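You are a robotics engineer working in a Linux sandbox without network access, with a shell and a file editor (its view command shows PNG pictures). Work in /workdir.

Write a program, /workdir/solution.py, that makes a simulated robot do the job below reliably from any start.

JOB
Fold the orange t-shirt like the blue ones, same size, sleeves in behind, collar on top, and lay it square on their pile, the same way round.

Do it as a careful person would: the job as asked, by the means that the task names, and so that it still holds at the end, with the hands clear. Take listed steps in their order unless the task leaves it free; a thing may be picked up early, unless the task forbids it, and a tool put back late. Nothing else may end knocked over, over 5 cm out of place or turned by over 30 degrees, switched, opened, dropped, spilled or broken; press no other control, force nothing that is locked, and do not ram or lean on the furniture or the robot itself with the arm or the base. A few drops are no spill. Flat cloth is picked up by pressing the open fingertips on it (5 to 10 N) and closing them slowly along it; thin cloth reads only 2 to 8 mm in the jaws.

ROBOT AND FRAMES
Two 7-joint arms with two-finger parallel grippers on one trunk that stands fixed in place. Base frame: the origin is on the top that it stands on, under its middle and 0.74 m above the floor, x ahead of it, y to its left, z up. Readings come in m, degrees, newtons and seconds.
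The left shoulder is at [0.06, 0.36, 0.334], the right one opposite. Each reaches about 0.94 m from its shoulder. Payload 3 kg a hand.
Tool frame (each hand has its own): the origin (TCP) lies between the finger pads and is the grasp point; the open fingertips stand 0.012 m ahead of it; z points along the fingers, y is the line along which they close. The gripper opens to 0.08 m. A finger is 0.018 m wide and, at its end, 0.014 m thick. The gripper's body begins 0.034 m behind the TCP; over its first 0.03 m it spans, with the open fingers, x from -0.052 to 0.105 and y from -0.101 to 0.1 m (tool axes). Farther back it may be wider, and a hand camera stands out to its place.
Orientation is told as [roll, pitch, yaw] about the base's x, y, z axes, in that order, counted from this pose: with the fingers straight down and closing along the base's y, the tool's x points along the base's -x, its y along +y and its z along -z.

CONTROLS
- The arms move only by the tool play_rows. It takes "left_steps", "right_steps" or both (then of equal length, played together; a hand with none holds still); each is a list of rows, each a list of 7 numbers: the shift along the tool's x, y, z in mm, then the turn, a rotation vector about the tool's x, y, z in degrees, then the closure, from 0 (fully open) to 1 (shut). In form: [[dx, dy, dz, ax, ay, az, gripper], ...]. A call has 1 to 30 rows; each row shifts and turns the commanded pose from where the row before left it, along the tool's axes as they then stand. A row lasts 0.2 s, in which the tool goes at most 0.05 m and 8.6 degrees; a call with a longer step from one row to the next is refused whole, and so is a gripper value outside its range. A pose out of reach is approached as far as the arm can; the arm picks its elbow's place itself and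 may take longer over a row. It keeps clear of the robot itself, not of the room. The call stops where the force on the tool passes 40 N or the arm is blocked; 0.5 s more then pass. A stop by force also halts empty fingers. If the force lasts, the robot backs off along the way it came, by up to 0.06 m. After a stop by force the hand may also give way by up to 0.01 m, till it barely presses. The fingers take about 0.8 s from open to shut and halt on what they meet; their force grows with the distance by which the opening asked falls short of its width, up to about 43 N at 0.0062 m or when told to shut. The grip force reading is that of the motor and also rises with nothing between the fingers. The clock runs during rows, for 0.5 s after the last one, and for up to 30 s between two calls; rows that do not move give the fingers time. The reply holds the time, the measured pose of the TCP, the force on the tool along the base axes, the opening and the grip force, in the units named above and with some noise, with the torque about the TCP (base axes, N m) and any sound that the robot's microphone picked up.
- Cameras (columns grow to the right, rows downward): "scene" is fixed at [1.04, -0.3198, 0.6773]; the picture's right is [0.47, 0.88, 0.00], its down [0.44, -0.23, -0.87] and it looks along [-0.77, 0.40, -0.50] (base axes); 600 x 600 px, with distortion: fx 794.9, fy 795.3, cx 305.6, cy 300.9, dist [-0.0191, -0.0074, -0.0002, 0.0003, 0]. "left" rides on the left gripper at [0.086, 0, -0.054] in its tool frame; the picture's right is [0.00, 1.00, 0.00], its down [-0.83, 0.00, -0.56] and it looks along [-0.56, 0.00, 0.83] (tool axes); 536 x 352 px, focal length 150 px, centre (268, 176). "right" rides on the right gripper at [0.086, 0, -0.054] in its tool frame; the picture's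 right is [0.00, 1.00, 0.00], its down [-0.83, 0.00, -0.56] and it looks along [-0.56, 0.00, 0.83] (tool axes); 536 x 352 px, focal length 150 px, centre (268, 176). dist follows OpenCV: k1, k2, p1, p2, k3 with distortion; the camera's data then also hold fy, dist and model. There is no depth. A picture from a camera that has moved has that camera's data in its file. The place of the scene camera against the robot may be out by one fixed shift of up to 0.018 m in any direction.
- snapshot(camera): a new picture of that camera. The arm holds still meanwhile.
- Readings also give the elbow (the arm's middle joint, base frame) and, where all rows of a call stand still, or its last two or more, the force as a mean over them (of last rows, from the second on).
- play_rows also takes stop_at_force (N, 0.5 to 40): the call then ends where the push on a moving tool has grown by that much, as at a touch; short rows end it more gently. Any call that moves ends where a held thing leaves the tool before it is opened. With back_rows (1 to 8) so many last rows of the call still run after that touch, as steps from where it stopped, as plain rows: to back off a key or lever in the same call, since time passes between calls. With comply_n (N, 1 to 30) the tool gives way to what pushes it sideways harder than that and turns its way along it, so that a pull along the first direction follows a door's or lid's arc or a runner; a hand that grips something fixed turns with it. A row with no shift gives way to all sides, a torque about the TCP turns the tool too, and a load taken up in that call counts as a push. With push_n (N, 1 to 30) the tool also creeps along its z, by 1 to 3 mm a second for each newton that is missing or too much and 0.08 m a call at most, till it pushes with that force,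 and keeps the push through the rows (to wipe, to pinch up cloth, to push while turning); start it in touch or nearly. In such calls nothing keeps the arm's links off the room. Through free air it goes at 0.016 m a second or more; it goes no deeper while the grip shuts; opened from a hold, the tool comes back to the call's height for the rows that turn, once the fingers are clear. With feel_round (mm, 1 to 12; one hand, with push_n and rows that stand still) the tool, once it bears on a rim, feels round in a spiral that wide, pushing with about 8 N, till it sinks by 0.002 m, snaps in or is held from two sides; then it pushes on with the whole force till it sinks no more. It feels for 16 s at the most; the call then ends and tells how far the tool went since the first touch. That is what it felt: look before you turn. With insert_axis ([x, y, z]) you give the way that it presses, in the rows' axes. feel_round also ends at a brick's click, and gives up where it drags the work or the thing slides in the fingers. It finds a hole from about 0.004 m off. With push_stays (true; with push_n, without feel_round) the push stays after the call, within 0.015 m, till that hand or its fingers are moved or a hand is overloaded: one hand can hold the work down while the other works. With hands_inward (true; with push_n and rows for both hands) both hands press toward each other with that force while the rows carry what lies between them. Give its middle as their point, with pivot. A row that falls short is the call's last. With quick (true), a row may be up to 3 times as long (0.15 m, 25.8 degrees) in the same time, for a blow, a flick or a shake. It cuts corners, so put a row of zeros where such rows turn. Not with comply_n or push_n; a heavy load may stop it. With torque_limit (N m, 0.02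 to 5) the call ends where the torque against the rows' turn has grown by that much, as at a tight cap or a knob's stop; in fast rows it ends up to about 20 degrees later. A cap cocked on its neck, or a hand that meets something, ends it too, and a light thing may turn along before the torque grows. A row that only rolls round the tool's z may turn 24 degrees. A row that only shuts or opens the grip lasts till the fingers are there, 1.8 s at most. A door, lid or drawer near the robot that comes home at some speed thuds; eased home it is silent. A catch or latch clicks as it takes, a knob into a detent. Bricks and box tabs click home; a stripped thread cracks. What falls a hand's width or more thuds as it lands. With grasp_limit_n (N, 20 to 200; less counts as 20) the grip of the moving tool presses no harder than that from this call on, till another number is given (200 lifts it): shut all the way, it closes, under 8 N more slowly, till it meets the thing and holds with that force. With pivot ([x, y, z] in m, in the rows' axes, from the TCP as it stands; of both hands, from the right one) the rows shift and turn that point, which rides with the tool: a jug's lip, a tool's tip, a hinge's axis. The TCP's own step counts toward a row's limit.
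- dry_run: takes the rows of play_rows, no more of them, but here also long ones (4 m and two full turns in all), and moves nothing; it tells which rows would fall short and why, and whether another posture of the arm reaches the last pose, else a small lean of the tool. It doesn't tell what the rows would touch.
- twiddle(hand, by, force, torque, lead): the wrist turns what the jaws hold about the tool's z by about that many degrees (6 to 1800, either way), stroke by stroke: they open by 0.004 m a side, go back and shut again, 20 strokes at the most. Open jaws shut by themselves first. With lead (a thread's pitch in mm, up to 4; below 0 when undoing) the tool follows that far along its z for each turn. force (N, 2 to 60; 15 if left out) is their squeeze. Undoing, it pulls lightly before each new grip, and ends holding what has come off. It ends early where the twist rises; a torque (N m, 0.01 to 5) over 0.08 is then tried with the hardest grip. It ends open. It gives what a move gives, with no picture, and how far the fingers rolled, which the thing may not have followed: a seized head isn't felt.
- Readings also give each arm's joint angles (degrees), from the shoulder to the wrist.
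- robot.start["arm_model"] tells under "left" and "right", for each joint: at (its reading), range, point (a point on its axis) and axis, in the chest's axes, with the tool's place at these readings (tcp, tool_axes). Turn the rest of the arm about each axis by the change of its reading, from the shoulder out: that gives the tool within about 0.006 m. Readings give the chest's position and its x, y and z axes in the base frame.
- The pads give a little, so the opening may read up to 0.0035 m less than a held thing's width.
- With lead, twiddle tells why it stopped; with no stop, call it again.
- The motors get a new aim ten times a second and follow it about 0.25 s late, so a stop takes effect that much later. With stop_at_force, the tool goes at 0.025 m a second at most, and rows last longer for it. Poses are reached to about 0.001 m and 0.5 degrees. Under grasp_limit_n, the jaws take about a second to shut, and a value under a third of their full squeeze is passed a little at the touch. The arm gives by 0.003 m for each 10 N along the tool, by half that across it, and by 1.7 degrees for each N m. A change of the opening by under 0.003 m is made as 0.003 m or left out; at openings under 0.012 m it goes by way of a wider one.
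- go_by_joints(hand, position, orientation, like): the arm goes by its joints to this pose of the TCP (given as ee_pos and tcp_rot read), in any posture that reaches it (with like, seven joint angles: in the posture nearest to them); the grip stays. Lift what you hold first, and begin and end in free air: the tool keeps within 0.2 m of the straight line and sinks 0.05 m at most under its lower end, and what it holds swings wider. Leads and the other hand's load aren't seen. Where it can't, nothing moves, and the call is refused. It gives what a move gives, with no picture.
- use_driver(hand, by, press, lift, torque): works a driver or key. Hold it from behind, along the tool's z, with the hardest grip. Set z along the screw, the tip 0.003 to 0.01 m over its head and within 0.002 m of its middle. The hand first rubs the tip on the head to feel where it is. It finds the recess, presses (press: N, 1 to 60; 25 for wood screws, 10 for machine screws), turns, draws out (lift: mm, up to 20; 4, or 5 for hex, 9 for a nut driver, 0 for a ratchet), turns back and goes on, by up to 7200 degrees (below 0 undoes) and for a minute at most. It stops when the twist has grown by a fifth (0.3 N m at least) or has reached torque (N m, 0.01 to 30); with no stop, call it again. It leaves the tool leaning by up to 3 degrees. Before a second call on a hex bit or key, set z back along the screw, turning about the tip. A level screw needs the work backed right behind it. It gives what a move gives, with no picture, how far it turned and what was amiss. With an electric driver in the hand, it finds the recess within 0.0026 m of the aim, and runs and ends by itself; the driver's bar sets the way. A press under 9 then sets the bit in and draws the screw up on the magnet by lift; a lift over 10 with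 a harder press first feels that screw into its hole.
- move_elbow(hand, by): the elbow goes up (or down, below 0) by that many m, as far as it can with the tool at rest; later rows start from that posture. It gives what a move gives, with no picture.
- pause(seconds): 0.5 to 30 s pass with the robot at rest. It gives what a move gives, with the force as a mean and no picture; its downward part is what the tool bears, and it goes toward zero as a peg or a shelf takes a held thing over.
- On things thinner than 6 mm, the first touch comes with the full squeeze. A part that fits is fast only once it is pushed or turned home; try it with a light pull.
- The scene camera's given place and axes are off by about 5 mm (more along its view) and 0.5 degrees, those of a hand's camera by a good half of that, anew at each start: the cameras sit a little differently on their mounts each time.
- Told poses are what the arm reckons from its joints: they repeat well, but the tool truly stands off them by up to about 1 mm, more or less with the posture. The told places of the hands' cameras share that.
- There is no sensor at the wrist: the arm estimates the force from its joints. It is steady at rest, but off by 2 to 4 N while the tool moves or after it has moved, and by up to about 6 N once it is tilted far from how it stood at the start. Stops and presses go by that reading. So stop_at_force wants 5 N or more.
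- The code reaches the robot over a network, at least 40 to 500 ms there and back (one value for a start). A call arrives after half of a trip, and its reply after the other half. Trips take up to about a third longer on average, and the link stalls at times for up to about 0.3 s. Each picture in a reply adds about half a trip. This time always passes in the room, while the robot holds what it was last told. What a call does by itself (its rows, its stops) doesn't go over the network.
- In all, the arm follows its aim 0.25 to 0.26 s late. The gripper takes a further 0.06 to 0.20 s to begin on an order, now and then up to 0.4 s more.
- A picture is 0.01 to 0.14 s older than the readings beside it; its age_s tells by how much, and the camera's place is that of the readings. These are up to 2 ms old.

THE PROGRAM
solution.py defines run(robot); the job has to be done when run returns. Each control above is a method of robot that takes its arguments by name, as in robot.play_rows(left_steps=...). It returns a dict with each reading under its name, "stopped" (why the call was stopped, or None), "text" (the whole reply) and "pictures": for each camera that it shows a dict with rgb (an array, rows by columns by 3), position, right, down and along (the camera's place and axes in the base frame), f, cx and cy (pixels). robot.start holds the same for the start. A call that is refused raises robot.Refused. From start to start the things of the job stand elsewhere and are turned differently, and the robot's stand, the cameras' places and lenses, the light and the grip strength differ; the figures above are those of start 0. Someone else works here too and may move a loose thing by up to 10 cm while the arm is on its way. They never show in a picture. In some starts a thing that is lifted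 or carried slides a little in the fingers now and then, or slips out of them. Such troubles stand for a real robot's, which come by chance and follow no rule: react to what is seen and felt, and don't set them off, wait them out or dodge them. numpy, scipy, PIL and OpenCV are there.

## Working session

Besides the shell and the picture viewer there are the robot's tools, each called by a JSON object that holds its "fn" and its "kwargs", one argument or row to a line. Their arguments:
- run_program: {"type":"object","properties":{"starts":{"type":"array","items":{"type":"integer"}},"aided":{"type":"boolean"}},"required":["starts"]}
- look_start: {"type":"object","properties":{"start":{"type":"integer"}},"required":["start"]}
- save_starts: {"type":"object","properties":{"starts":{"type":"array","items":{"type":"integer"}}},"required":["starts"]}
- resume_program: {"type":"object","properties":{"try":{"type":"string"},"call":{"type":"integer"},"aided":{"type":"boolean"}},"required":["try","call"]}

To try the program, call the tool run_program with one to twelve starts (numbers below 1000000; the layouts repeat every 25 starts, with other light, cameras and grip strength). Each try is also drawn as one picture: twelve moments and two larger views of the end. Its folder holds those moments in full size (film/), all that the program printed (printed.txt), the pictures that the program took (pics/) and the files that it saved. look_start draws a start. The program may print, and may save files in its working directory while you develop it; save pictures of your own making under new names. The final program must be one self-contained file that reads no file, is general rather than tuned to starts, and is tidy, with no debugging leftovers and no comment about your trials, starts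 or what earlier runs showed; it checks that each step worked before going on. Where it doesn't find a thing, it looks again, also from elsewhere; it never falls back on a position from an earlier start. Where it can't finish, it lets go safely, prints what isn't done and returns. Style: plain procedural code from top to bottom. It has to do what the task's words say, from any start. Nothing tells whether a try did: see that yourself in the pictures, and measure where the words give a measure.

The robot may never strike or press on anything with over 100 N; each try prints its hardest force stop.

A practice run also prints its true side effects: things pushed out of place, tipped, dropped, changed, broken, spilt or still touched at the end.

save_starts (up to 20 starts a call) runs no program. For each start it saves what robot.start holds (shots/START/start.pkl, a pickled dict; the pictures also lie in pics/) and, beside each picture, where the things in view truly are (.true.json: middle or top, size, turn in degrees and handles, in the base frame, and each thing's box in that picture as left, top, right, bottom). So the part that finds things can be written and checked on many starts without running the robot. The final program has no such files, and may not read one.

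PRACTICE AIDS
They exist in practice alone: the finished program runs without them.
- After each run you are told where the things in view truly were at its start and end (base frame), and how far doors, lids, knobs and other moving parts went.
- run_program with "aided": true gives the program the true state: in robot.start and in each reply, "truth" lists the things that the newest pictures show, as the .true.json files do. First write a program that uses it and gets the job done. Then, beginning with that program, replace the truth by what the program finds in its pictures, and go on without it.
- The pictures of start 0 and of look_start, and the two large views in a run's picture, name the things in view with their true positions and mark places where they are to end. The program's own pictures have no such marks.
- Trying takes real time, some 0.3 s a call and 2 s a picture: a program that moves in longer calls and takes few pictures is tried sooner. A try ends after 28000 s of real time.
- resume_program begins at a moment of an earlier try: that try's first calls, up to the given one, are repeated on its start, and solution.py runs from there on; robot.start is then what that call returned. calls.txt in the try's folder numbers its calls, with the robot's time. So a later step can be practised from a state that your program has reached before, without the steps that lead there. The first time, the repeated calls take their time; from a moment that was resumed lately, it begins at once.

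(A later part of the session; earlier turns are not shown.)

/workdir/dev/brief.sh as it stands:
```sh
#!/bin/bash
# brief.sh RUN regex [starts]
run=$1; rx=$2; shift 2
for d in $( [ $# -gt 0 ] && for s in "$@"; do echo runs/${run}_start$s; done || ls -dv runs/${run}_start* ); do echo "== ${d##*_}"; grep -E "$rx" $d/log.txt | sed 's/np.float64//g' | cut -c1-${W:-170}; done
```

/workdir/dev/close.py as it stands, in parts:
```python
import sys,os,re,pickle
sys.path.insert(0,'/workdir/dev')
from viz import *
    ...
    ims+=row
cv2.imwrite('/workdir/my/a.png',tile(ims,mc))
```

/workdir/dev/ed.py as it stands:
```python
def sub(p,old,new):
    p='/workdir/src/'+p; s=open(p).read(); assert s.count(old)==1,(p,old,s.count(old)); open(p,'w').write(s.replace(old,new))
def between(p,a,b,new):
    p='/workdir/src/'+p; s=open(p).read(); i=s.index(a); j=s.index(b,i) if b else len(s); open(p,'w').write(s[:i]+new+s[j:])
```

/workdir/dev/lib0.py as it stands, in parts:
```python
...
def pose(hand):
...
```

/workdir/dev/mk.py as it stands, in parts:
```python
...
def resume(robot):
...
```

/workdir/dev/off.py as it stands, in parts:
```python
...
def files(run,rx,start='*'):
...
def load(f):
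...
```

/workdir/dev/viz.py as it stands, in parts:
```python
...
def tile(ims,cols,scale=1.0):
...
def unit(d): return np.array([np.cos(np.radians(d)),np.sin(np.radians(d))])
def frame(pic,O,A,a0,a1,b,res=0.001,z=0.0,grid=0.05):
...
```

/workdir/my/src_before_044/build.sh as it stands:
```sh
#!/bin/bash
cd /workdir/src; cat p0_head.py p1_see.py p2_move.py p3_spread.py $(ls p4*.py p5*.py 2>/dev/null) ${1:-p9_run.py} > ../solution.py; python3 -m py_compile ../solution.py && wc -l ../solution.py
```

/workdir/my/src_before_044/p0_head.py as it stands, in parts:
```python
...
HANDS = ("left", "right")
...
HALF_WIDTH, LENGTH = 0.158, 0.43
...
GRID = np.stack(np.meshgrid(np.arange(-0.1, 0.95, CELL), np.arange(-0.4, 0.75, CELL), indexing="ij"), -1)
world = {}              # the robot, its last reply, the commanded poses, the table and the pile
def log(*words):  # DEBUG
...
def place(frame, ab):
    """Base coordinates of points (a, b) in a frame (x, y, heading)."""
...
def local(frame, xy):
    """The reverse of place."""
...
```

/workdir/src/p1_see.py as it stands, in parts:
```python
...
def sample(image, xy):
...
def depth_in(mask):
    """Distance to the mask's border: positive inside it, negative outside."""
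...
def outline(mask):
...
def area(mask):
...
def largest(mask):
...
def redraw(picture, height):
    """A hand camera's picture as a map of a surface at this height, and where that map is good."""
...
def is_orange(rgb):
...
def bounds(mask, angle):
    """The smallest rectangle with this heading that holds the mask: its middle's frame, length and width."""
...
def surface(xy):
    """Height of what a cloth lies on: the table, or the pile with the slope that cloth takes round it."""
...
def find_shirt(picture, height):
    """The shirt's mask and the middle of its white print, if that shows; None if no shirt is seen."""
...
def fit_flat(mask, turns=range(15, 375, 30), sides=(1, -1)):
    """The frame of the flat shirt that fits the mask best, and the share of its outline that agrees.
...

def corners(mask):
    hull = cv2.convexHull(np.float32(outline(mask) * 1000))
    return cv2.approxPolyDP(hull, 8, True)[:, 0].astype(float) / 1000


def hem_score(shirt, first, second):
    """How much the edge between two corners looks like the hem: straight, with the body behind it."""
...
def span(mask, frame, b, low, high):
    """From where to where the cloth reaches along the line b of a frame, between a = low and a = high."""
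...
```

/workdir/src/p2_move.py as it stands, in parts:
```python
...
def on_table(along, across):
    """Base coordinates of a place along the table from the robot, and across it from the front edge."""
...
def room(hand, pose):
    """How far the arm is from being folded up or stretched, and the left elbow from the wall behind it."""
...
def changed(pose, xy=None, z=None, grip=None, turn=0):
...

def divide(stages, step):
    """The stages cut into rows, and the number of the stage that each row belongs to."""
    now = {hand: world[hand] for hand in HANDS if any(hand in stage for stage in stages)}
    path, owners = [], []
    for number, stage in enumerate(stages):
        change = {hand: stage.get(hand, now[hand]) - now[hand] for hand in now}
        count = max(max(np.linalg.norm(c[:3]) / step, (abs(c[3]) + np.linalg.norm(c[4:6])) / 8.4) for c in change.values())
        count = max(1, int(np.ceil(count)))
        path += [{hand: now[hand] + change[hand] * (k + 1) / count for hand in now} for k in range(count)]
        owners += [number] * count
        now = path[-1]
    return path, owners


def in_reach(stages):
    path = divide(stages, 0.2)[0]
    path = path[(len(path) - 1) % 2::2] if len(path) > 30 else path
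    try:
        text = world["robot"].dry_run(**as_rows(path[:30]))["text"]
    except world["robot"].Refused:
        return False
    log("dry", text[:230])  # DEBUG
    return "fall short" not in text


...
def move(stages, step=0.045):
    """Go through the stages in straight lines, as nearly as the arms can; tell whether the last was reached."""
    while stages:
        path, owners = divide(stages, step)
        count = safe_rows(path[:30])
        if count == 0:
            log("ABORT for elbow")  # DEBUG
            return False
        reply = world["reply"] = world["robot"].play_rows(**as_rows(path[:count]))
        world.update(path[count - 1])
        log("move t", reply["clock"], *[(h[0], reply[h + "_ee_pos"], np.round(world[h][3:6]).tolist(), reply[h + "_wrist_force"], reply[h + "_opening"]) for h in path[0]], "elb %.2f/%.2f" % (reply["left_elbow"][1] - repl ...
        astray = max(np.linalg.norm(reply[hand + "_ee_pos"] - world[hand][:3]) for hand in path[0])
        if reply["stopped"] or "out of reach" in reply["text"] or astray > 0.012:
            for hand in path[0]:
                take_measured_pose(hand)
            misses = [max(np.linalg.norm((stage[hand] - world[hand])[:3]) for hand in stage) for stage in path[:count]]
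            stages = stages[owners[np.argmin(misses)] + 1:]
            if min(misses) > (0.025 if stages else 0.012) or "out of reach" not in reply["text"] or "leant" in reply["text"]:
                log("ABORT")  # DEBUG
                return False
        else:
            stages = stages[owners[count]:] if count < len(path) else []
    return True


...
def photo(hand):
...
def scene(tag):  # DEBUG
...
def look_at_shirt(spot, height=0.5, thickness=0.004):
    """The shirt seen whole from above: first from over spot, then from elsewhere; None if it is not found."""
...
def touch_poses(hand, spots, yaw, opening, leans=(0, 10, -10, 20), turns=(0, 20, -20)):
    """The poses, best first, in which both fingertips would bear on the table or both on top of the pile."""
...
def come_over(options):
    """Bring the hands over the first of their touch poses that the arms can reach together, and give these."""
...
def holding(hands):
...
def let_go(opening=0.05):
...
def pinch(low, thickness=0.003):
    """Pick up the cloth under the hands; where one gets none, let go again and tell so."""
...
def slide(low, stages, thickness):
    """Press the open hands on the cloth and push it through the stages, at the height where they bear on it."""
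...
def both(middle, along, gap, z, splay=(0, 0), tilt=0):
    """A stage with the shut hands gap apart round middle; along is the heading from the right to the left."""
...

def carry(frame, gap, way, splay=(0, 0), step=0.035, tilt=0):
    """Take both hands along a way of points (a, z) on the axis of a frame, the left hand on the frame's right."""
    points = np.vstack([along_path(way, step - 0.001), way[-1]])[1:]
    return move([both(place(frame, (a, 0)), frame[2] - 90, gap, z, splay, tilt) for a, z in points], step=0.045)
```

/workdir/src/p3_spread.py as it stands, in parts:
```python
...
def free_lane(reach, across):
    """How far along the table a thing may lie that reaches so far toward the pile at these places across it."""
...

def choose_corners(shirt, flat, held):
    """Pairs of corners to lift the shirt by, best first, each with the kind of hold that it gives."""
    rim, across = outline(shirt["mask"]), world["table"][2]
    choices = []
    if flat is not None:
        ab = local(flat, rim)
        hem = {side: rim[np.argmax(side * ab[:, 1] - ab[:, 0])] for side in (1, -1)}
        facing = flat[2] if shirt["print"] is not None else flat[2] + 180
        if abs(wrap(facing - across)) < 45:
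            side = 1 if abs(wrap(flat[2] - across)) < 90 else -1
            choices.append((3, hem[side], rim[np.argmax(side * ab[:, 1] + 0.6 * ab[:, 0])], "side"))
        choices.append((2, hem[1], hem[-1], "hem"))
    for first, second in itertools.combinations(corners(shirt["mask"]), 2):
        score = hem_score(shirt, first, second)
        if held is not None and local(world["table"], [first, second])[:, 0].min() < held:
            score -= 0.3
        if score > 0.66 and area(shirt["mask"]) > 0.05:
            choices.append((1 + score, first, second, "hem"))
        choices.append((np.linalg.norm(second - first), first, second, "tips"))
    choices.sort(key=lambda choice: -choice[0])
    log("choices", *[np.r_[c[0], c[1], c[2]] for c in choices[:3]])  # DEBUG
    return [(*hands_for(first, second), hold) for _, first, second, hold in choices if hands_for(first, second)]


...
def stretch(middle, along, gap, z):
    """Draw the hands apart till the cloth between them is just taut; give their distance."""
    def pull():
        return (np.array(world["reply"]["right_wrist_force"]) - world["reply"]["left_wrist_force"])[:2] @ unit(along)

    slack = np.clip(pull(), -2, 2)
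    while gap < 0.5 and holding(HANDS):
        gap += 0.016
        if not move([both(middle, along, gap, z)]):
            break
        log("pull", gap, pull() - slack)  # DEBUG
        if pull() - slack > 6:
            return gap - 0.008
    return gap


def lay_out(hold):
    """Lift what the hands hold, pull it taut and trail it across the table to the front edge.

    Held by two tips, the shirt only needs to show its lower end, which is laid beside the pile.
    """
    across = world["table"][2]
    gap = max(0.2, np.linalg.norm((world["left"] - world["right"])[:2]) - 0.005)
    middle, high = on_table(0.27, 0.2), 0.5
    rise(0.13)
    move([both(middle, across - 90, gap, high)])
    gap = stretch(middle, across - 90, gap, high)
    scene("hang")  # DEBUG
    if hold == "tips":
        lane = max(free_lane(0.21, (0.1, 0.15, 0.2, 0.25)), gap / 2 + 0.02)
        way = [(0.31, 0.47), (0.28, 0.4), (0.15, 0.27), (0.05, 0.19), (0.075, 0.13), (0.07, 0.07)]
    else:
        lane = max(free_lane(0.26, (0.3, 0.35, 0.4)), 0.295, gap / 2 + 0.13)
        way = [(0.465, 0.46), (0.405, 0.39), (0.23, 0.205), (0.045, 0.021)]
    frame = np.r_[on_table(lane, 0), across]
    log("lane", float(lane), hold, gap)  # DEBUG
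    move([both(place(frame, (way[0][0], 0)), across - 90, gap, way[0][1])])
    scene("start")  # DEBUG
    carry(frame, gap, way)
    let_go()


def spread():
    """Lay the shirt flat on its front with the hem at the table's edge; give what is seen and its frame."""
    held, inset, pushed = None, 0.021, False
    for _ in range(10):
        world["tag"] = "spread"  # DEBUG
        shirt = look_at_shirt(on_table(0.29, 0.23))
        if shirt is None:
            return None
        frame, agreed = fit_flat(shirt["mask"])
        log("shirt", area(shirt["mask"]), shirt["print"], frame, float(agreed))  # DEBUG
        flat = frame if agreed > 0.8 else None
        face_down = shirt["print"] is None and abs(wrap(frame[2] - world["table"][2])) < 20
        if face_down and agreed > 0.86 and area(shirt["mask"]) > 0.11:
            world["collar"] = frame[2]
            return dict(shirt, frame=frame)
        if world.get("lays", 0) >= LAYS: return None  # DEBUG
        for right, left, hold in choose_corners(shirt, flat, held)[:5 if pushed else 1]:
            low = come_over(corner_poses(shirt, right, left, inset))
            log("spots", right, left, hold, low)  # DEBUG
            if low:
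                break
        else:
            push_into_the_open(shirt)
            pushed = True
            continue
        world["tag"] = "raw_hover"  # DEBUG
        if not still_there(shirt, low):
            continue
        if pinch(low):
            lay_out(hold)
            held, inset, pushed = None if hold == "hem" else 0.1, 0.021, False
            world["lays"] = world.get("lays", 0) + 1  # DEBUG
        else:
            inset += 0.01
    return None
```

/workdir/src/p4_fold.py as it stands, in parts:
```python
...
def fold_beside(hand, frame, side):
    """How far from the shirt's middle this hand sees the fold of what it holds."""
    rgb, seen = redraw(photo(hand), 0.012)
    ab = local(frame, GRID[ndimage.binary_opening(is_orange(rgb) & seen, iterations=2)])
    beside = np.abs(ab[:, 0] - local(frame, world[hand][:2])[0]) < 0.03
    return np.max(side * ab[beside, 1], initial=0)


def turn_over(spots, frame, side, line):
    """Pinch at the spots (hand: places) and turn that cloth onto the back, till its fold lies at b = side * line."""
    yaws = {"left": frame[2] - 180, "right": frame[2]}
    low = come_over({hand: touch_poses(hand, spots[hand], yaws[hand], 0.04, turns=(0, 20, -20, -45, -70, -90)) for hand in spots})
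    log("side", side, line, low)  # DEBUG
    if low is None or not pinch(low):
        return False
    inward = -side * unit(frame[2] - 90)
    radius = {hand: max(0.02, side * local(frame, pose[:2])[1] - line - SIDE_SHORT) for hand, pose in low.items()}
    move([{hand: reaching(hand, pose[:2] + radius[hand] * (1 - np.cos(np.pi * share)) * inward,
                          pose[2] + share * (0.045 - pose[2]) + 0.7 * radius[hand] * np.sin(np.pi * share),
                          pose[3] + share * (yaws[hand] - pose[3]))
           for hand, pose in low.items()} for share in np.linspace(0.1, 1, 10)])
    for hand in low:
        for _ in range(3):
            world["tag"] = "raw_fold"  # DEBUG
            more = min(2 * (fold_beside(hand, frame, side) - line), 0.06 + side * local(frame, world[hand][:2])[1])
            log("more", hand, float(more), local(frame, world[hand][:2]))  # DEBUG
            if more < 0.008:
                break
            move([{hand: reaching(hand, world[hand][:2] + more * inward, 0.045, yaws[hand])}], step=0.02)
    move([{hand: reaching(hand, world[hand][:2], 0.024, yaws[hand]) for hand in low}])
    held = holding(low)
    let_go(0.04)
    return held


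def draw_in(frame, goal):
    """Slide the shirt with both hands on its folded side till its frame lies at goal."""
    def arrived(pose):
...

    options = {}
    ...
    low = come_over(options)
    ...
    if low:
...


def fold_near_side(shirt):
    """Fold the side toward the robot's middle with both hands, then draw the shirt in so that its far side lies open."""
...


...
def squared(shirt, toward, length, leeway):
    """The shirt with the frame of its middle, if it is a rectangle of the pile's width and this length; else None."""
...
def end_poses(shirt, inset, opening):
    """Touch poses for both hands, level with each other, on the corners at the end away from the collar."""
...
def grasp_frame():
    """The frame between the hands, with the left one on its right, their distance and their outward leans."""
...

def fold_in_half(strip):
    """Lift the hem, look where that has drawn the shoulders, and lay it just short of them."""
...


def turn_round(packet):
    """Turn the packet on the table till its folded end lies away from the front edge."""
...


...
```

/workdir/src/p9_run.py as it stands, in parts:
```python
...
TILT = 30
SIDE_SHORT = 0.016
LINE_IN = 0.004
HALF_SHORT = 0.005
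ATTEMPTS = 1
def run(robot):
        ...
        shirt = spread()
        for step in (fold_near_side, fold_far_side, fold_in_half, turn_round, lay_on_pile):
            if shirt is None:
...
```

```bash
cd /workdir; cp -r src my/src_before_047; python3 - <<'E'
import sys; sys.path.insert(0,'/workdir/dev')
from ed import *
sub('p3_spread.py','''        score = hem_score(shirt, first, second)
        if held is not None and local(world["table"], [first, second])[:, 0].min() < held:
            score -= 0.3
        if score > 0.66 and area(shirt["mask"]) > 0.05:
            choices.append((1 + score, first, second, "hem"))
        choices.append((np.linalg.norm(second - first), first, second, "tips"))
''','''        just_held = np.sum(local(world["table"], [first, second])[:, 0] < 0.1) if last == "tips" else 0
        score = hem_score(shirt, first, second) - 0.3 * (just_held > 0)
        if score > (0.5 if last else 0.66) and area(shirt["mask"]) > (0.04 if last else 0.05):
            choices.append((1 + score, first, second, "hem"))
        choices.append((np.linalg.norm(second - first) - 0.2 * (just_held > 1), first, second, "tips"))
''')
sub('p3_spread.py','def choose_corners(shirt, flat, held):\n    """Pairs of corners to lift the shirt by, best first, each with the kind of hold that it gives."""','def choose_corners(shirt, flat, last):\n    """Pairs of corners to lift the shirt by, best first, each with its kind of hold; last is the hold before."""')
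sub('p3_spread.py','if pull() - slack > 6:','if pull() - slack > 5:')
sub('p3_spread.py','''    if hold == "tips":
        lane''','''    if hold == "tips" and gap < 0.36:
        lane''')
sub('p3_spread.py','way = [(0.465, 0.46), (0.405, 0.39), (0.23, 0.205), (0.045, 0.021)]','way = [(0.49, 0.46), (0.44, 0.4), (0.25, 0.215), (0.04, 0.021)]')
sub('p3_spread.py','held, inset, pushed = None, 0.021, False\n    for _ in range(10):','last, inset, pushed = None, 0.021, False\n    for _ in range(10):')
sub('p3_spread.py','''        if face_down and agreed > 0.86 and area(shirt["mask"]) > 0.11:
            world["collar"] = frame[2]
            return dict(shirt, frame=frame)
''','''        if face_down and agreed > 0.74 and area(shirt["mask"]) > 0.102:
            near, near_agreed = fit_flat(shirt["mask"], [frame[2]], (-1,))
            log("near half", near, float(near_agreed))  # DEBUG
            if near_agreed > 0.88:
                world["collar"] = near[2]
                return dict(shirt, frame=near)
''')
sub('p3_spread.py','choose_corners(shirt, flat, held)[:5','choose_corners(shirt, flat, last)[:5')
sub('p3_spread.py','held, inset, pushed = None if hold == "hem" else 0.1, 0.021, False','last, inset, pushed = hold, 0.021, False')
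sub('p4_fold.py','redraw(photo(hand), 0.012)','redraw(photo(hand), 0.022)')
sub('p4_fold.py','if more < 0.008:','if more < 0.014:')
sub('p9_run.py','SIDE_SHORT = 0.016','SIDE_SHORT = 0.012')
E
cat > src/x7.py <<'E'
def both_photos(tag):
    world["tag"] = tag
    photo("left"); photo("right"); scene(tag)
    log("AT", tag, world["left"], world["right"])

def run(robot):
    resume(robot)
    world["tag"] = "s0"
    strip = squared(find_shirt(photo("right"), surface(GRID) + 0.008), 135, 0.41, 0.05)
    low = come_over(end_poses(strip, 0.003, 0.05))
    pinch(low, 0.005)
    hem, gap, splay = grasp_frame()
    log("HEM", hem, gap, splay, strip["frame"])
    length = bounds(strip["mask"], hem[2])[1]
    carry(hem, gap, [(0, 0.02), (-0.003, 0.05)], splay)
    both_photos("a")
    carry(hem, gap, [(-0.003, 0.05), (-0.01, 0.1), (-0.02, 0.2)], splay)
    both_photos("b")
    rgb, seen = redraw(photo("left"), 0.008)
    cloth = largest(is_orange(rgb) & seen & (np.abs(local(hem, GRID)[..., 1]) < 0.17))
    ab = local(hem, GRID[cloth])
    top = np.max(ab[:, 0], initial=0)
    hem[:2] = place(hem, (0, ab[np.abs(ab[:, 0] - top + 0.07) < 0.03, 1].mean()))
    end = top - max(0.028, 2 * world["pile"]["length"] - length + HALF_SHORT)
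    log("top", top, end, length, ab[np.abs(ab[:, 0] - top + 0.07) < 0.03, 1].mean())
    carry(hem, gap, [(-0.02, 0.2), (end - 0.19, 0.185), (end - 0.09, 0.125)], splay, 0.03)
    both_photos("c")
    carry(hem, gap, [(end - 0.09, 0.125), (end - 0.025, 0.065), (end, 0.035)], splay, 0.03)
    both_photos("d")
    let_go(0.04)
    both_photos("e")
    world["tag"] = "s_packet"
    packet = look_at_shirt(place(hem, (top - 0.11, 0)), 0.38, 0.015)
    squared(packet, hem[2], world["pile"]["length"] - 0.025, 0.025)
LAYS = 9
TILT = 30
SIDE_SHORT = 0.016
LINE_IN = 0.004
HALF_SHORT = 0.005
E
python3 dev/mk.py 045_start38 strip x7.py
```

```text
1134 ../solution.py
/workdir/runs/045_start38/v029_right_strip.pkl call 171
```

{"fn": "resume_program", "kwargs": {
  "try": "045_start38",
  "call": 171
}}

```text
start 38: the program ran to its end; ended at 338 s after 38 calls; force stops 0; side effects: none; picture: runs/047_start38/film.png
truly, at the start (base frame, m): orange t-shirt middle [0.424, 0.089, 0.026], its own corners (two of the hem, then the upper outer ends) [[0.419, 0.107, 0.001], [0.391, 0.047, 0.001], [0.373, 0.008, 0.005], [0.448, 0.184, 0.001]], the middle of its top edge [0.329, 0.024, 0.001], 24% lying open; folded blue t-shirt middle [0.619, 0.354, 0.031], turned 40.0 degrees; folded blue t-shirt middle [0.622, 0.37, 0.01], turned 37.0 degrees
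truly, at the end (base frame, m): orange t-shirt middle [0.251, 0.008, 0.015], its own corners (two of the hem, then the upper outer ends) [[0.2, 0.122, 0.014], [0.177, 0.075, 0.005], [0.231, -0.007, 0.016], [0.204, -0.024, 0.018]], the middle of its top edge [0.19, 0.098, 0.002], 24% lying open; folded blue t-shirt middle [0.619, 0.354, 0.031], turned 40.0 degrees; folded blue t-shirt middle [0.622, 0.37, 0.01], turned 37.0 degrees
```

```bash
cd /workdir; W=200 dev/brief.sh 047 'HEM|AT|top|box|ABORT'; cat > dev/seq.py <<'E'
import sys,os; sys.path.insert(0,'/workdir/dev')
from off import *
from viz import frame as vframe, tile
run,start,rx=sys.argv[1:4]; res=float(os.environ.get('RES',0.0015)); cols=int(os.environ.get('COLS',6))
u0,u1,v0,v1=[float(x) for x in os.environ.get('WIN','0.03,0.36,-0.43,0.08').split(',')]
ims=[]
for f in files(run,rx,start):
    p=pickle.load(open(f,'rb'))['pic']; w=int((u1-u0)/res); h=int((v1-v0)/res)
    if 'scene' in f:
        c=[int(x) for x in os.environ.get('CROP','100,400,100,560').split(',')]
        im=cv2.resize(p['rgb'][c[2]:c[3],c[0]:c[1],::-1],(w,h),interpolation=cv2.INTER_AREA)
    else:
        im=np.ascontiguousarray(vframe(p,(u0+u1)/2*unit(45),135,v0,v1,(u1-u0)/2,res,float(os.environ.get('Z',0.008)),0))
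        for gu in np.arange(np.ceil(u0/0.05)*0.05,u1,0.05):
            for gv in np.arange(np.ceil(v0/0.05)*0.05,v1,0.05):
                cv2.drawMarker(im,(int(round((gu-u0)/res)),int(round((v1-gv)/res))),(255,255,255),cv2.MARKER_CROSS,3,1)
    im=np.ascontiguousarray(im); cv2.putText(im,f.split('/')[-1][5:-4],(4,14),0,0.45,(255,255,255),1); ims.append(im)
cv2.imwrite('/workdir/my/a.png',tile(ims,cols))
E
python3 dev/seq.py 047 38 'left|right'
```

```text
== start38
box [0.259, 0.022, 134.682] 0.426 0.165 out 0.01 in -0.017 [0.446, 0.174]
HEM [0.407, -0.123, 134.682] 0.134 ((6.0), (9.0)) [0.259, 0.022, 134.682]
AT a [0.456, -0.078, 0.05, -135.318, 4.266, 4.219, 1.0] [0.361, -0.172, 0.05, 44.682, -6.399, -6.329, 1.0]
AT b [0.468, -0.09, 0.2, -135.318, 4.266, 4.219, 1.0] [0.373, -0.184, 0.2, 44.682, -4.655, -5.35, 1.0]
top 0.322 0.294 0.446 -0.019
AT c [0.298, 0.056, 0.125, -135.318, 5.689, 5.498, 1.0] [0.202, -0.038, 0.125, 44.682, -5.624, -1.891, 1.0]
AT d [0.234, 0.12, 0.035, -135.318, 10.139, -3.875, 1.0] [0.139, 0.026, 0.035, 44.682, -6.399, -6.329, 1.0]
AT e [0.234, 0.12, 0.035, -135.318, 10.139, -3.875, 0.5] [0.139, 0.026, 0.035, 44.682, -6.399, -6.329, 0.5]
box [0.251, 0.01, 130.689] 0.207 0.171 out 0.007 in -0.009 [0.216, 0.177]
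```

View /workdir/my/a.png

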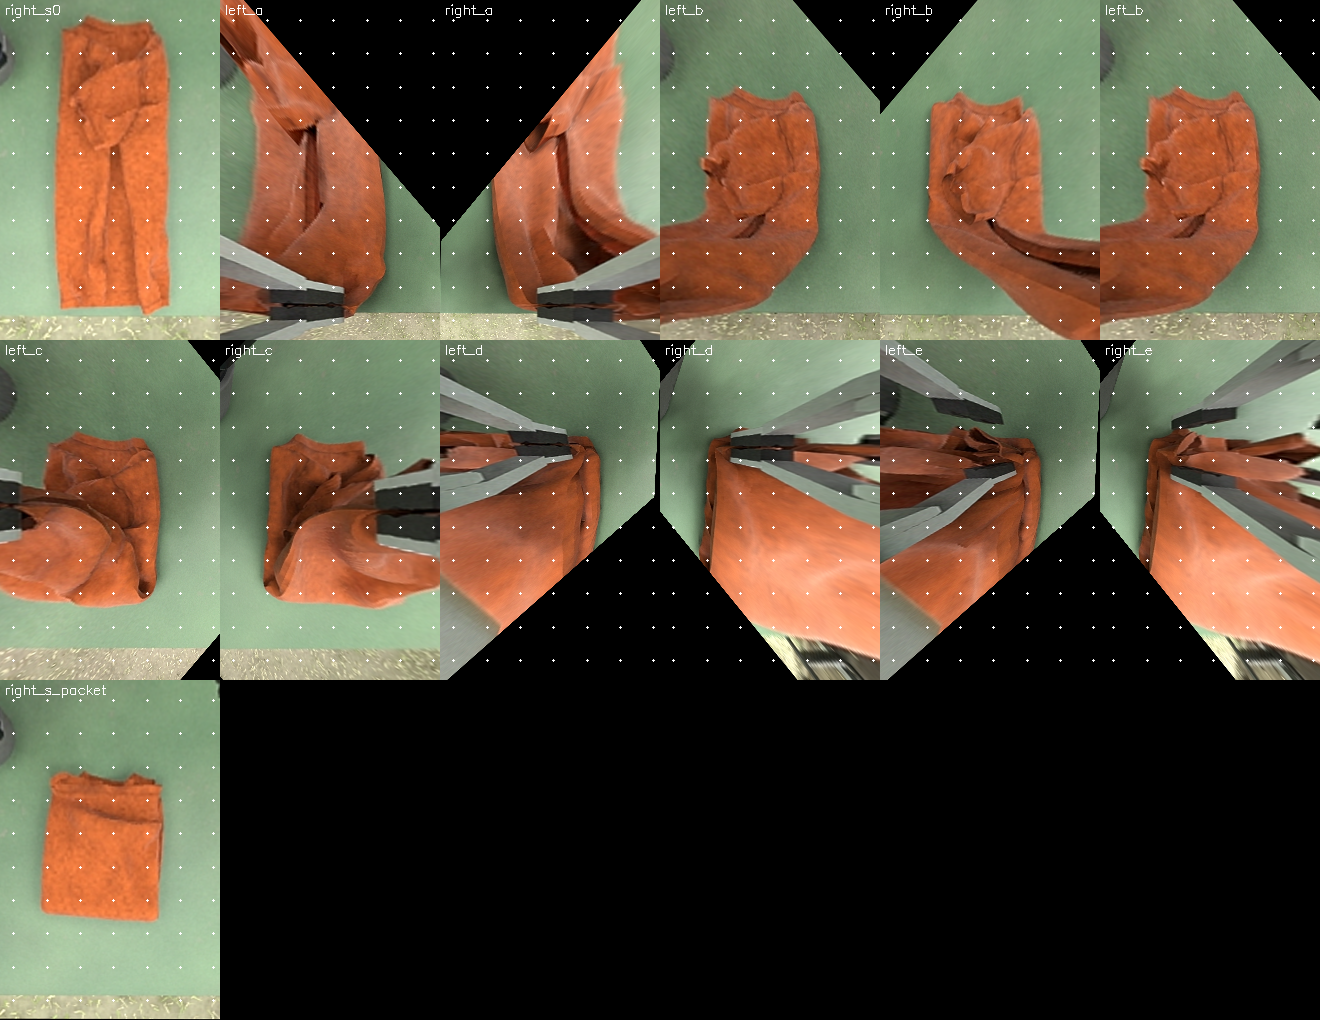

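```bash
cd /workdir; python3 - <<'E'
import sys; sys.path.insert(0,'/workdir/dev')
from ed import *
sub('p1_see.py','''def corners(mask):''','''def follow_collar(strip, mask):
    """The frame at the top of a strip, now that its collar end has been drawn to where the mask shows it."""
    frame = strip["frame"]
    rim = local(frame, outline(strip["mask"]))
    rim -= [rim[:, 0].max(), 0]
    start = np.r_[place(frame, (local(frame, outline(mask))[:, 0].max(), 0)), frame[2]]
    depth, top = depth_in(mask), rim[rim[:, 0] > -0.15]
    return optimize.least_squares(lambda x: sample(depth, place(x, top)), start, loss="soft_l1", f_scale=0.002,
                                  x_scale=[1, 1, 300]).x


def corners(mask):''')
sub('p2_move.py','''def carry(frame, gap, way, splay=(0, 0), step=0.035, tilt=0):''','''def carry(frame, gap, way, splay=(0, 0), step=0.035, tilt=0, skew=0):''')
sub('p2_move.py','''frame[2] - 90, gap, z, splay, tilt) for a, z in points], step=0.045)''','''frame[2] - 90 + skew, gap, z, splay, tilt) for a, z in points])''')
between('p4_fold.py','def draw_in(','def fold_near_side','''def draw_to(frame, goal):
    """Slide the shirt with both hands on a folded side till its frame lies at goal."""
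    def arrived(pose):
        return changed(pose, place(goal, local(frame, pose[:2])), turn=goal[2] - frame[2])

    options, b = {}, 0.04 if local(frame, goal[:2])[1] > 0.02 else -0.045
    for hand, places, yaw in (("left", (0.28, 0.26, 0.24), frame[2] - 180), ("right", (0.085, 0.06), frame[2])):
        poses = touch_poses(hand, [place(frame, (a, b)) for a in places], yaw, 0.04, (0, 10, -10, 20, -20), (0,))
        options[hand] = [pose for pose in poses if min(room(hand, p) for p in np.linspace(pose, arrived(pose), 7)) >= 0]
    low = come_over(options)
    log("draw", low)  # DEBUG
    if low:
        slide(low, [{hand: arrived(pose) for hand, pose in low.items()}], 0.008)


''')
sub('p4_fold.py','        draw_in(frame, goal)\n','        draw_to(frame, goal)\n')
between('p4_fold.py','def fold_in_half','def turn_round','''def move_out(strip):
    """Slide the strip away from the robot's stand, to where both hands can work beside each other."""
    goal = np.r_[on_table(np.clip(free_lane(0.12, np.arange(0.02, 0.46, 0.04)), 0.2, 0.235), 0.025), world["table"][2]]
    for _ in range(2):
        frame = np.r_[place(strip["frame"], (-LENGTH / 2, 0)), strip["frame"][2]]
        log("out", local(goal, frame[:2]), frame[2])  # DEBUG
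        if local(goal, frame[:2])[1] > -0.02:
            break
        draw_to(frame, goal)
        world["tag"] = "out"  # DEBUG
        strip = look_at_shirt(place(goal, (0.21, 0)), 0.45, 0.008)
        strip = strip and squared(strip, goal[2], 0.41, 0.05)
        if strip is None:
            break
    return strip


def under_hands(frame, height):
    """The cloth below the two holding hands, each side of the frame's axis as the hand on that side sees it."""
    b = local(frame, GRID)[..., 1]
    halves = [is_orange(rgb) & seen & (np.abs(b - side * 0.085) <= 0.085)
              for hand, side in zip(HANDS, (1, -1)) for rgb, seen in [redraw(photo(hand), height)]]
    return ndimage.binary_opening(halves[0] | halves[1], iterations=2)


def fold_in_half(strip):
    """Lift the hem, look where that has drawn the collar, and lay the hem just short of it, with a square crease."""
    low = come_over(end_poses(strip, 0.003, 0.05))
    log("half", low)  # DEBUG
    if low is None or not pinch(low, 0.005):
        return None
    hem, gap, splay = grasp_frame()
    carry(hem, gap, [(0, 0.02), (-0.01, 0.1), (-0.02, 0.2)], splay)
    world["tag"] = "up"  # DEBUG
    lying = under_hands(hem, 0.008)
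    if not holding(HANDS) or area(lying) < 0.02:
        carry(hem, gap, [(-0.02, 0.2), (0.05, 0.06)], splay)
        return None
    top = follow_collar(strip, lying)
    end = -max(0.028, 2 * world["pile"]["length"] - bounds(strip["mask"], hem[2])[1] + HALF_SHORT)
    log("top", local(hem, top[:2]), top[2] - hem[2], float(end))  # DEBUG
    carry(top, gap, [(local(top, hem[:2])[0], 0.2), (end - 0.19, 0.185), (end - 0.06, 0.1)], splay, 0.03)
    skew = 0.0
    for _ in range(3):
        world["tag"] = "loop"  # DEBUG
        loop = under_hands(top, 0.02)
        crease = [span(loop, top, b, -0.32, -0.1)[0] for b in (0.06, -0.06)]
        slant = np.nan_to_num(np.degrees((crease[1] - crease[0]) / 0.12))
        log("crease", np.array(crease), float(slant), float(skew))  # DEBUG
        if abs(slant) < 1.5:
            break
        skew = np.clip(skew + GAIN * slant, -18, 18)
        move([both(place(top, (end - 0.06 - abs(np.radians(skew)) * gap / 2, 0)), top[2] - 90 + skew, gap, 0.1, splay)])
    end -= abs(np.radians(skew)) * gap / 2
    carry(top, gap, [(end - 0.06, 0.1), (end - 0.025, 0.065), (end, 0.035)], splay, 0.03, skew=skew)
    let_go(0.04)
    world["tag"] = "packet"  # DEBUG
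    packet = look_at_shirt(place(top, (-0.11, 0)), 0.38, 0.015)
    if packet: log("final crease", np.array([span(packet["mask"], top, b, -0.32, -0.1)[0] for b in (0.06, -0.06)]))  # DEBUG
    return packet and squared(packet, top[2], world["pile"]["length"] - 0.025, 0.025)


''')
sub('p9_run.py','fold_far_side, fold_in_half','fold_far_side, move_out, fold_in_half')
sub('p9_run.py','ATTEMPTS = 1','GAIN = 1.7\nATTEMPTS = 1')
E
cat > src/x8.py <<'E'
def run(robot):
    resume(robot)
    world["tag"] = "s0"
    shirt = squared(find_shirt(photo("right"), surface(GRID) + 0.008), 135, 0.41, 0.05)
    for step in (move_out, fold_in_half, turn_round, lay_on_pile):
        if shirt is None:
            break
        log("STEP", step.__name__, world["reply"]["clock"])
        shirt = step(shirt)
E
sed -n '/^LAYS/,/^ATTEMPTS/p' src/p9_run.py >> src/x8.py
python3 dev/mk.py 045_start38 strip x8.py
cat > my/t1.py <<'E'
import sys; sys.path.insert(0,'/workdir/dev')
from off import *
fs=files('047','left|right',38); P={f.split('/')[-1][5:-4]:f for f in fs}
strip=squared(find_shirt(load(P['right_s0']),surface(GRID)+0.008),135,0.41,0.05)
hem=np.array([0.407, -0.123, 134.682])
for tag,h in (('b',0.008),('c',0.02)):
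    S.photo=lambda hand:load(P[hand+'_'+tag])
    m=S.under_hands(hem,h)
    t=follow_collar(strip,m); print(local(hem,t[:2]),t[2]-hem[2])
    if tag=='b': top=t
print([span(m, top, b, -0.32, -0.1)[0] for b in (0.07,0.06,0.05,-0.05,-0.06,-0.07)])
pk=find_shirt(load(P['right_s_packet']),0.015)
print([span(pk['mask'], top, b, -0.32, -0.1)[0] for b in (0.06,-0.06)])
E
python3 my/t1.py
```

```text
1157 ../solution.py
/workdir/runs/045_start38/v029_right_strip.pkl call 171
[ 0.316 -0.019] 0.7607776862833191
[ 0.307 -0.012] -1.2827277633302003
[np.float64(-0.23899999999999993), np.float64(-0.24299999999999994), np.float64(-0.24399999999999994), np.float64(-0.24099999999999994), np.float64(-0.23999999999999994), np.float64(-0.23799999999999993)]
[np.float64(-0.21899999999999992), np.float64(-0.2099999999999999)]
```

{"fn": "resume_program", "kwargs": {
  "try": "045_start38",
  "call": 171
}}

```text
start 38: the program ran to its end; ended at 429 s after 72 calls; force stops 0; side effects: none; picture: runs/048_start38/film.png
truly, at the start (base frame, m): orange t-shirt middle [0.424, 0.089, 0.026], its own corners (two of the hem, then the upper outer ends) [[0.419, 0.107, 0.001], [0.391, 0.047, 0.001], [0.373, 0.008, 0.005], [0.448, 0.184, 0.001]], the middle of its top edge [0.329, 0.024, 0.001], 24% lying open; folded blue t-shirt middle [0.619, 0.354, 0.031], turned 40.0 degrees; folded blue t-shirt middle [0.622, 0.37, 0.01], turned 37.0 degrees
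truly, at the end (base frame, m): orange t-shirt middle [0.625, 0.335, 0.06], its own corners (two of the hem, then the upper outer ends) [[0.543, 0.376, 0.043], [0.61, 0.401, 0.055], [0.624, 0.377, 0.071], [0.661, 0.37, 0.066]], the middle of its top edge [0.547, 0.431, 0.043], 26% lying open; folded blue t-shirt middle [0.619, 0.354, 0.031], turned 40.0 degrees; folded blue t-shirt middle [0.622, 0.37, 0.01], turned 37.0 degrees
```

```bash
cd /workdir; W=200 dev/brief.sh 048 'out |top|crease|box|ABORT|END'; WIN=0.06,0.39,-0.43,0.08 COLS=6 RES=0.0016 python3 dev/seq.py 048 38 'out|up|loop|packet'
```

```text
== start38
box [0.259, 0.022, 134.685] 0.426 0.165 out 0.009 in -0.018 [0.446, 0.174]
STEP move_out 286.7
out [-0.011, -0.038] 134.685
box [0.277, 0.053, 135.551] 0.421 0.168 out 0.008 in -0.018 [0.434, 0.173]
out [-0.002, 0.0] 135.551
top [0.312, -0.006] -0.963 -0.028
crease [-0.239, -0.238] 0.477 0.0
move t 342.0 ('l', [0.2663, 0.1517, 0.0789], [-135.0, 11.0, -6.0], [-0.2, -0.4, 2.3], 0.04) ('r', [0.1681, 0.0579, 0.0614], [45.0, -9.0, -9.0], [0.2, -0.4, 0.3], 0.0398) elb 0.20/0.27 j [6, -2, 40, -1
ABORT
final crease [-0.216, -0.215]
box [0.278, 0.045, 134.925] 0.207 0.17 out 0.007 in -0.01 [0.217, 0.176]
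box [0.353, -0.017, -46.974] 0.21 0.168 out 0.007 in -0.009 [0.22, 0.176]
END proud [0.003, -0.01, 0.005, 0.004] box [-0.005, -0.008] -1.502 0.226 0.172 out 0.008 print [-0.026, 0.004]
```

View /workdir/my/a.png

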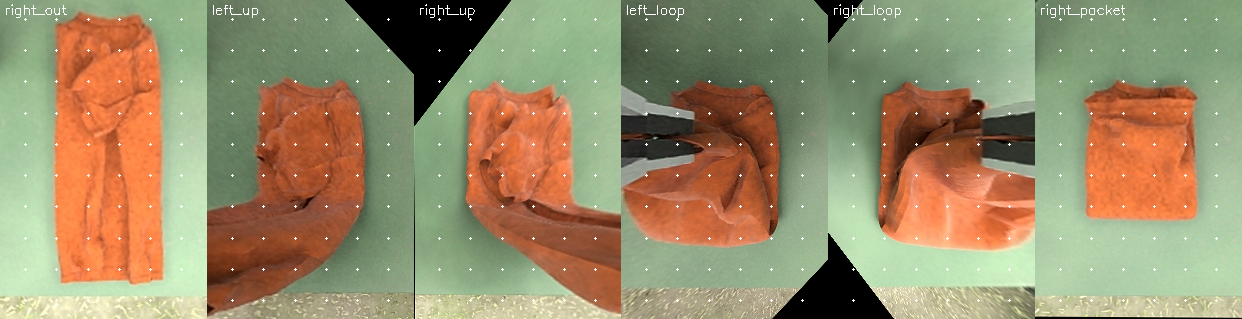

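```bash
cd /workdir; grep -B9 -A3 '^ABORT' runs/048_start38/log.txt | grep -v photo | sed 's/np.float64//g' | cut -c1-620
```

```text
top [0.312, -0.006] -0.963 -0.028
move t 336.3 ('l', [0.3076, 0.1089, 0.1013], [-135.0, 2.0, 2.0], [-0.9, -1.1, 1.2], 0.003) ('r', [0.2106, 0.0157, 0.1003], [45.0, -9.0, -8.0], [0.3, 0.0, 0.7], 0.0027) elb 0.20/0.19 j [11, -2, 36, -101] [-50, -10, 127, 8] ap 0.180 []
crease [-0.239, -0.238] 0.477 0.0
move t 339.6 ('l', [0.2658, 0.1516, 0.0364], [-135.0, 9.0, -4.0], [-1.6, 0.2, 0.8], 0.003) ('r', [0.1681, 0.0582, 0.0348], [45.0, -9.0, -9.0], [1.2, -0.2, 0.3], 0.0027) elb 0.11/0.11 j [14, 10, 26, -86] [-55, -30, 147, -22] ap 0.175 []
move t 341.0 ('l', [0.2661, 0.1515, 0.036], [-135.0, 9.0, -4.0], [-2.1, 0.7, 0.5], 0.0398) ('r', [0.1681, 0.058, 0.0349], [45.0, -9.0, -9.0], [1.0, -0.2, 0.3], 0.0398) elb 0.11/0.11 j [13, 11, 26, -88] [-55, -30, 147, -22] ap 0.175 []
move t 342.0 ('l', [0.2663, 0.1517, 0.0789], [-135.0, 11.0, -6.0], [-0.2, -0.4, 2.3], 0.04) ('r', [0.1681, 0.0579, 0.0614], [45.0, -9.0, -9.0], [0.2, -0.4, 0.3], 0.0398) elb 0.20/0.27 j [6, -2, 40, -101] [-49, -25, 140, -12] ap 0.172 ["right hand out of reach, approached as far as the arm can: row 1 (row 1: the arm would meet the robot's body; short by 0.016 m and 0.0 degrees)"]
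ABORT
move t 345.6 ('l', [0.7206, 0.4678, 0.3287], [-90.0, 0.0, 0.0], [0.7, 0.1, 2.0], 0.0798) elb 0.16/0.14 j [-18, 22, 11, -96] [-49, -25, 140, -12] ap 0.486 []
move t 349.8 ('r', [0.6918, -0.4089, 0.3287], [90.0, 0.0, 0.0], [-1.0, -0.5, -0.5], 0.0795) elb 0.16/0.14 j [-18, 22, 11, -96] [-40, 19, 41, -86] ap 0.724 []
move t 354.6 ('r', [0.2321, 0.0904, 0.2996], [135.0, -14.0, 14.0], [-0.2, -0.7, -0.2], 0.0795) elb 0.16/0.14 j [-18, 22, 11, -96] [-13, -34, 80, -78] ap 0.260 []
```

```bash
cd /workdir; cat > dev/jh.py <<'E'
import sys,re
# jh.py rundir from_regex to_regex : joint history
L=open(f'/workdir/runs/{sys.argv[1]}/log.txt').read().split('\n'); on=False
for l in L:
    if re.search(sys.argv[2],l): on=True
    elif on and re.search(sys.argv[3],l): break
    if not on: continue
    if l.startswith('move t'):
        hs=re.findall(r"\('(\w)', \[([^\]]*)\], \[([^\]]*)\]",l); j=re.search(r' j (.*) ap (\S+) (.*)',l)
        print(l.split()[2],*[f"{h}({','.join('%.2f'%float(x) for x in p.split(','))}|{','.join('%d'%float(x) for x in o.split(','))})" for h,p,o in hs],j.group(1).replace(' ',''),j.group(2),j.group(3)[:90] if len(j.group(3))>2 else '')
    elif re.match('ABORT|UNWIND|ELBOW|REFUSED|STEP',l): print(l[:100])
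E
python3 dev/jh.py 048_start38 'STEP move_out' '^ABORT'
```

```text
STEP move_out 286.7
290.2 r(0.38,-0.04,0.17|135,0,0) [-8,21,-2,-100][8,-1,37,-90] 0.476 
293.9 l(0.26,0.08,0.17|-45,0,0) [24,-22,35,-6][8,-1,37,-90] 0.175 
295.4 l(0.26,0.08,0.10|-45,0,0) r(0.38,-0.04,0.10|135,0,0) [16,-5,41,2][10,12,32,-79] 0.175 
297.0 l(0.26,0.08,0.03|-45,0,0) r(0.38,-0.04,0.03|135,0,0) [30,16,14,44][18,25,21,-66] 0.175 
298.5 l(0.26,0.08,0.02|-45,0,0) r(0.38,-0.04,0.02|135,0,0) [34,18,9,47][19,26,19,-65] 0.175 
299.5 l(0.26,0.08,0.02|-45,0,0) r(0.38,-0.04,0.02|135,0,0) [35,19,8,48][20,27,19,-64] 0.175 
300.5 l(0.26,0.08,0.02|-45,0,0) r(0.38,-0.04,0.02|135,0,0) [36,19,7,48][20,27,19,-64] 0.175 
301.4 l(0.26,0.08,0.02|-45,0,0) r(0.38,-0.04,0.02|135,0,0) [36,19,6,49][20,27,18,-64] 0.175 
302.6 l(0.27,0.11,0.02|-45,0,0) r(0.40,-0.01,0.02|135,0,0) [34,19,2,46][21,31,20,-65] 0.175 
304.9 l(0.27,0.12,0.12|-45,3,-3) r(0.40,-0.01,0.12|135,0,0) [10,-12,43,-9][10,15,35,-77] 0.161 
308.6 l(0.72,0.47,0.33|-90,0,0) [-15,22,7,-98][10,15,35,-77] 0.471 
310.8 r(0.24,0.10,0.37|135,-14,14) [-15,22,7,-98][22,-10,51,-60] 0.236 
STEP fold_in_half 310.8
316.3 r(0.38,-0.14,0.17|46,-8,-9) [-15,22,7,-98][11,-13,29,-30] 0.589 
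320.6 l(0.47,-0.04,0.17|-134,2,2) [15,20,29,-84][11,-13,29,-30] 0.180 
322.8 l(0.47,-0.04,0.10|-134,2,2) r(0.38,-0.14,0.11|46,-8,-9) [18,28,26,-81][9,3,29,-25] 0.180 
324.4 l(0.47,-0.04,0.03|-134,2,2) r(0.38,-0.14,0.03|46,-8,-9) [22,37,21,-78][22,21,13,-21] 0.180 
325.8 l(0.47,-0.04,0.02|-134,2,2) r(0.38,-0.14,0.02|46,-8,-9) [22,39,20,-78][23,24,13,-21] 0.180 
326.8 l(0.47,-0.04,0.02|-134,2,2) r(0.38,-0.14,0.02|46,-8,-9) [22,39,20,-78][23,24,13,-21] 0.180 
327.8 l(0.47,-0.04,0.02|-134,2,2) r(0.38,-0.14,0.02|46,-8,-9) [22,39,20,-78][22,24,13,-21] 0.180 
328.8 l(0.47,-0.04,0.02|-134,2,2) r(0.38,-0.14,0.02|46,-8,-9) [22,39,20,-78][22,24,13,-21] 0.180 
330.4 l(0.47,-0.04,0.02|-134,2,2) r(0.38,-0.14,0.02|46,-8,-9) [22,39,20,-78][22,24,13,-21] 0.180 
332.4 l(0.49,-0.06,0.20|-134,2,2) r(0.39,-0.15,0.20|46,-8,-9) [14,20,31,-85][-2,-21,39,-39] 0.180 
336.3 l(0.31,0.11,0.10|-135,2,2) r(0.21,0.02,0.10|45,-9,-8) [11,-2,36,-101][-50,-10,127,8] 0.180 
339.6 l(0.27,0.15,0.04|-135,9,-4) r(0.17,0.06,0.03|45,-9,-9) [14,10,26,-86][-55,-30,147,-22] 0.175 
341.0 l(0.27,0.15,0.04|-135,9,-4) r(0.17,0.06,0.03|45,-9,-9) [13,11,26,-88][-55,-30,147,-22] 0.175 
342.0 l(0.27,0.15,0.08|-135,11,-6) r(0.17,0.06,0.06|45,-9,-9) [6,-2,40,-101][-49,-25,140,-12] 0.172 ["right hand out of reach, approached as far as the arm can: row 1 (row 1: the arm would m
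```

```bash
cd /workdir; python3 - <<'E'
import sys; sys.path.insert(0,'/workdir/dev')
from ed import *
between('p2_move.py','def divide(','def in_reach','''def divide(stages, step):
    """The stages cut into rows."""
    now = {hand: world[hand] for hand in HANDS if any(hand in stage for stage in stages)}
    path = []
    for stage in stages:
        change = {hand: stage.get(hand, now[hand]) - now[hand] for hand in now}
        count = max(max(np.linalg.norm(c[:3]) / step, (abs(c[3]) + np.linalg.norm(c[4:6])) / 8.41) for c in change.values())
        count = max(1, int(np.ceil(count)))
        path += [{hand: now[hand] + change[hand] * (k + 1) / count for hand in now} for k in range(count)]
        now = path[-1]
    return path


''')
sub('p2_move.py','path = divide(stages, 0.2)[0]','path = divide(stages, 0.2)')
sub('p2_move.py','''    while stages:
        path, owners = divide(stages, step)
        count''','''    path, shortfalls = divide(stages, step), 0
    while path:
        count''')
sub('p2_move.py','''            stages = stages[owners[np.argmin(misses)] + 1:]
            if min(misses) > (0.025 if stages else 0.012) or "out of reach" not in reply["text"] or "leant" in reply["text"]:
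                log("ABORT")  # DEBUG
                return False
        else:
            stages = stages[owners[count]:] if count < len(path) else []
''','''            path, shortfalls = divide(path[np.argmin(misses) + 1:], 0.048), shortfalls + 1
            only_short = "out of reach" in reply["text"] and "leant" not in reply["text"]
            if not only_short or shortfalls > 8 or min(misses) > (0.028 if path else 0.012):
                log("ABORT")  # DEBUG
                return False
        else:
            path = path[count:]
''')
sub('p4_fold.py','[(0, 0.02), (-0.01, 0.1), (-0.02, 0.2)], splay)','[(0, 0.02), (-0.025, 0.1), (-0.06, 0.2)], splay)')
sub('p4_fold.py','[(-0.02, 0.2), (0.05, 0.06)]','[(-0.06, 0.2), (0.05, 0.06)]')
sub('p4_fold.py','[(local(top, hem[:2])[0], 0.2),','[(local(top, hem[:2])[0] - 0.06, 0.2),')
E
python3 dev/mk.py 045_start42 strip x8.py
```

```text
1157 ../solution.py
/workdir/runs/045_start42/v026_right_strip.pkl call 145
```

{"fn": "resume_program", "kwargs": {
  "try": "045_start42",
  "call": 145
}}

```text
start 42: the program ran to its end; ended at 358 s after 84 calls; force stops 0; side effects: none; picture: runs/049_start42/film.png
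truly, at the start (base frame, m): orange t-shirt middle [0.31, 0.085, 0.026], its own corners (two of the hem, then the upper outer ends) [[0.305, 0.104, 0.001], [0.279, 0.042, 0.001], [0.264, 0.003, 0.005], [0.329, 0.182, 0.001]], the middle of its top edge [0.219, 0.016, 0.001], 24% lying open; folded blue t-shirt middle [0.537, 0.408, 0.031], turned 16.0 degrees; folded blue t-shirt middle [0.54, 0.415, 0.01], turned 13.0 degrees
truly, at the end (base frame, m): orange t-shirt middle [0.494, 0.571, 0.033], its own corners (two of the hem, then the upper outer ends) [[0.39, 0.51, 0.002], [0.598, 0.531, 0.004], [0.494, 0.537, 0.009], [0.54, 0.553, 0.051]], the middle of its top edge [0.518, 0.595, 0.001], 21% lying open; folded blue t-shirt middle [0.537, 0.408, 0.031], turned 16.0 degrees; folded blue t-shirt middle [0.54, 0.415, 0.01], turned 13.0 degrees
```

```bash
cd /workdir; W=200 dev/brief.sh 049 '^(out |top|crease|final|box|ABORT|END)'; python3 dev/jh.py 049_start42 '^top' 'STEP turn'; WIN=0.06,0.39,-0.43,0.08 COLS=8 RES=0.002 python3 dev/seq.py 049 42 'out|up|loop|packet'
```

```text
== start42
box [0.255, 0.011, 137.325] 0.402 0.166 out 0.011 in -0.021 [0.42, 0.175]
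out [-0.024, -0.039] 137.325
box [0.27, 0.06, 134.941] 0.398 0.168 out 0.01 in -0.021 [0.416, 0.173]
out [-0.001, -0.002] 134.941
top [0.231, -0.033] 1.743 -0.036
crease [-0.249, -0.224] 11.937 0.0
crease [-0.252, -0.224] 13.369 18.0
crease [-0.252, -0.224] 13.369 18.0
final crease [-0.224, -0.222]
box [0.302, -0.019, 132.795] 0.21 0.177 out 0.009 in -0.016 [0.223, 0.187]
box [0.329, -0.0, -52.476] 0.21 0.178 out 0.008 in -0.016 [0.221, 0.187]
ABORT
262.1 l(0.33,0.05,0.10|-133,4,4) r(0.24,-0.05,0.10|47,-7,-4) [-6,10,51,-82][-26,-3,86,24] 0.175 
263.9 l(0.33,0.05,0.10|-115,3,6) r(0.27,-0.07,0.10|65,-1,-7) [-4,9,49,-67][-6,-1,63,-33] 0.175 
265.1 l(0.33,0.05,0.10|-115,3,6) r(0.27,-0.07,0.10|65,-1,-7) [-3,9,49,-67][-6,-1,63,-32] 0.175 
266.4 l(0.33,0.05,0.10|-115,3,6) r(0.27,-0.07,0.10|65,-1,-7) [-3,9,49,-67][-6,-1,63,-32] 0.175 
268.5 l(0.29,0.09,0.03|-115,1,3) r(0.23,-0.03,0.04|65,-5,-11) [24,16,16,-44][65,19,-6,6] 0.180 
269.8 l(0.29,0.09,0.03|-115,1,3) r(0.23,-0.03,0.04|65,-5,-11) [24,16,16,-44][65,19,-6,6] 0.180 
271.1 l(0.29,0.09,0.12|-115,1,3) r(0.23,-0.03,0.12|65,-3,-7) [5,-8,50,-83][42,-4,23,-10] 0.168 
274.6 l(0.71,0.48,0.33|-90,0,0) [-23,21,15,-97][42,-4,23,-9] 0.511 
277.6 r(0.25,0.04,0.30|135,-14,14) [-23,21,15,-97][46,-12,24,-59] 0.309 
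```

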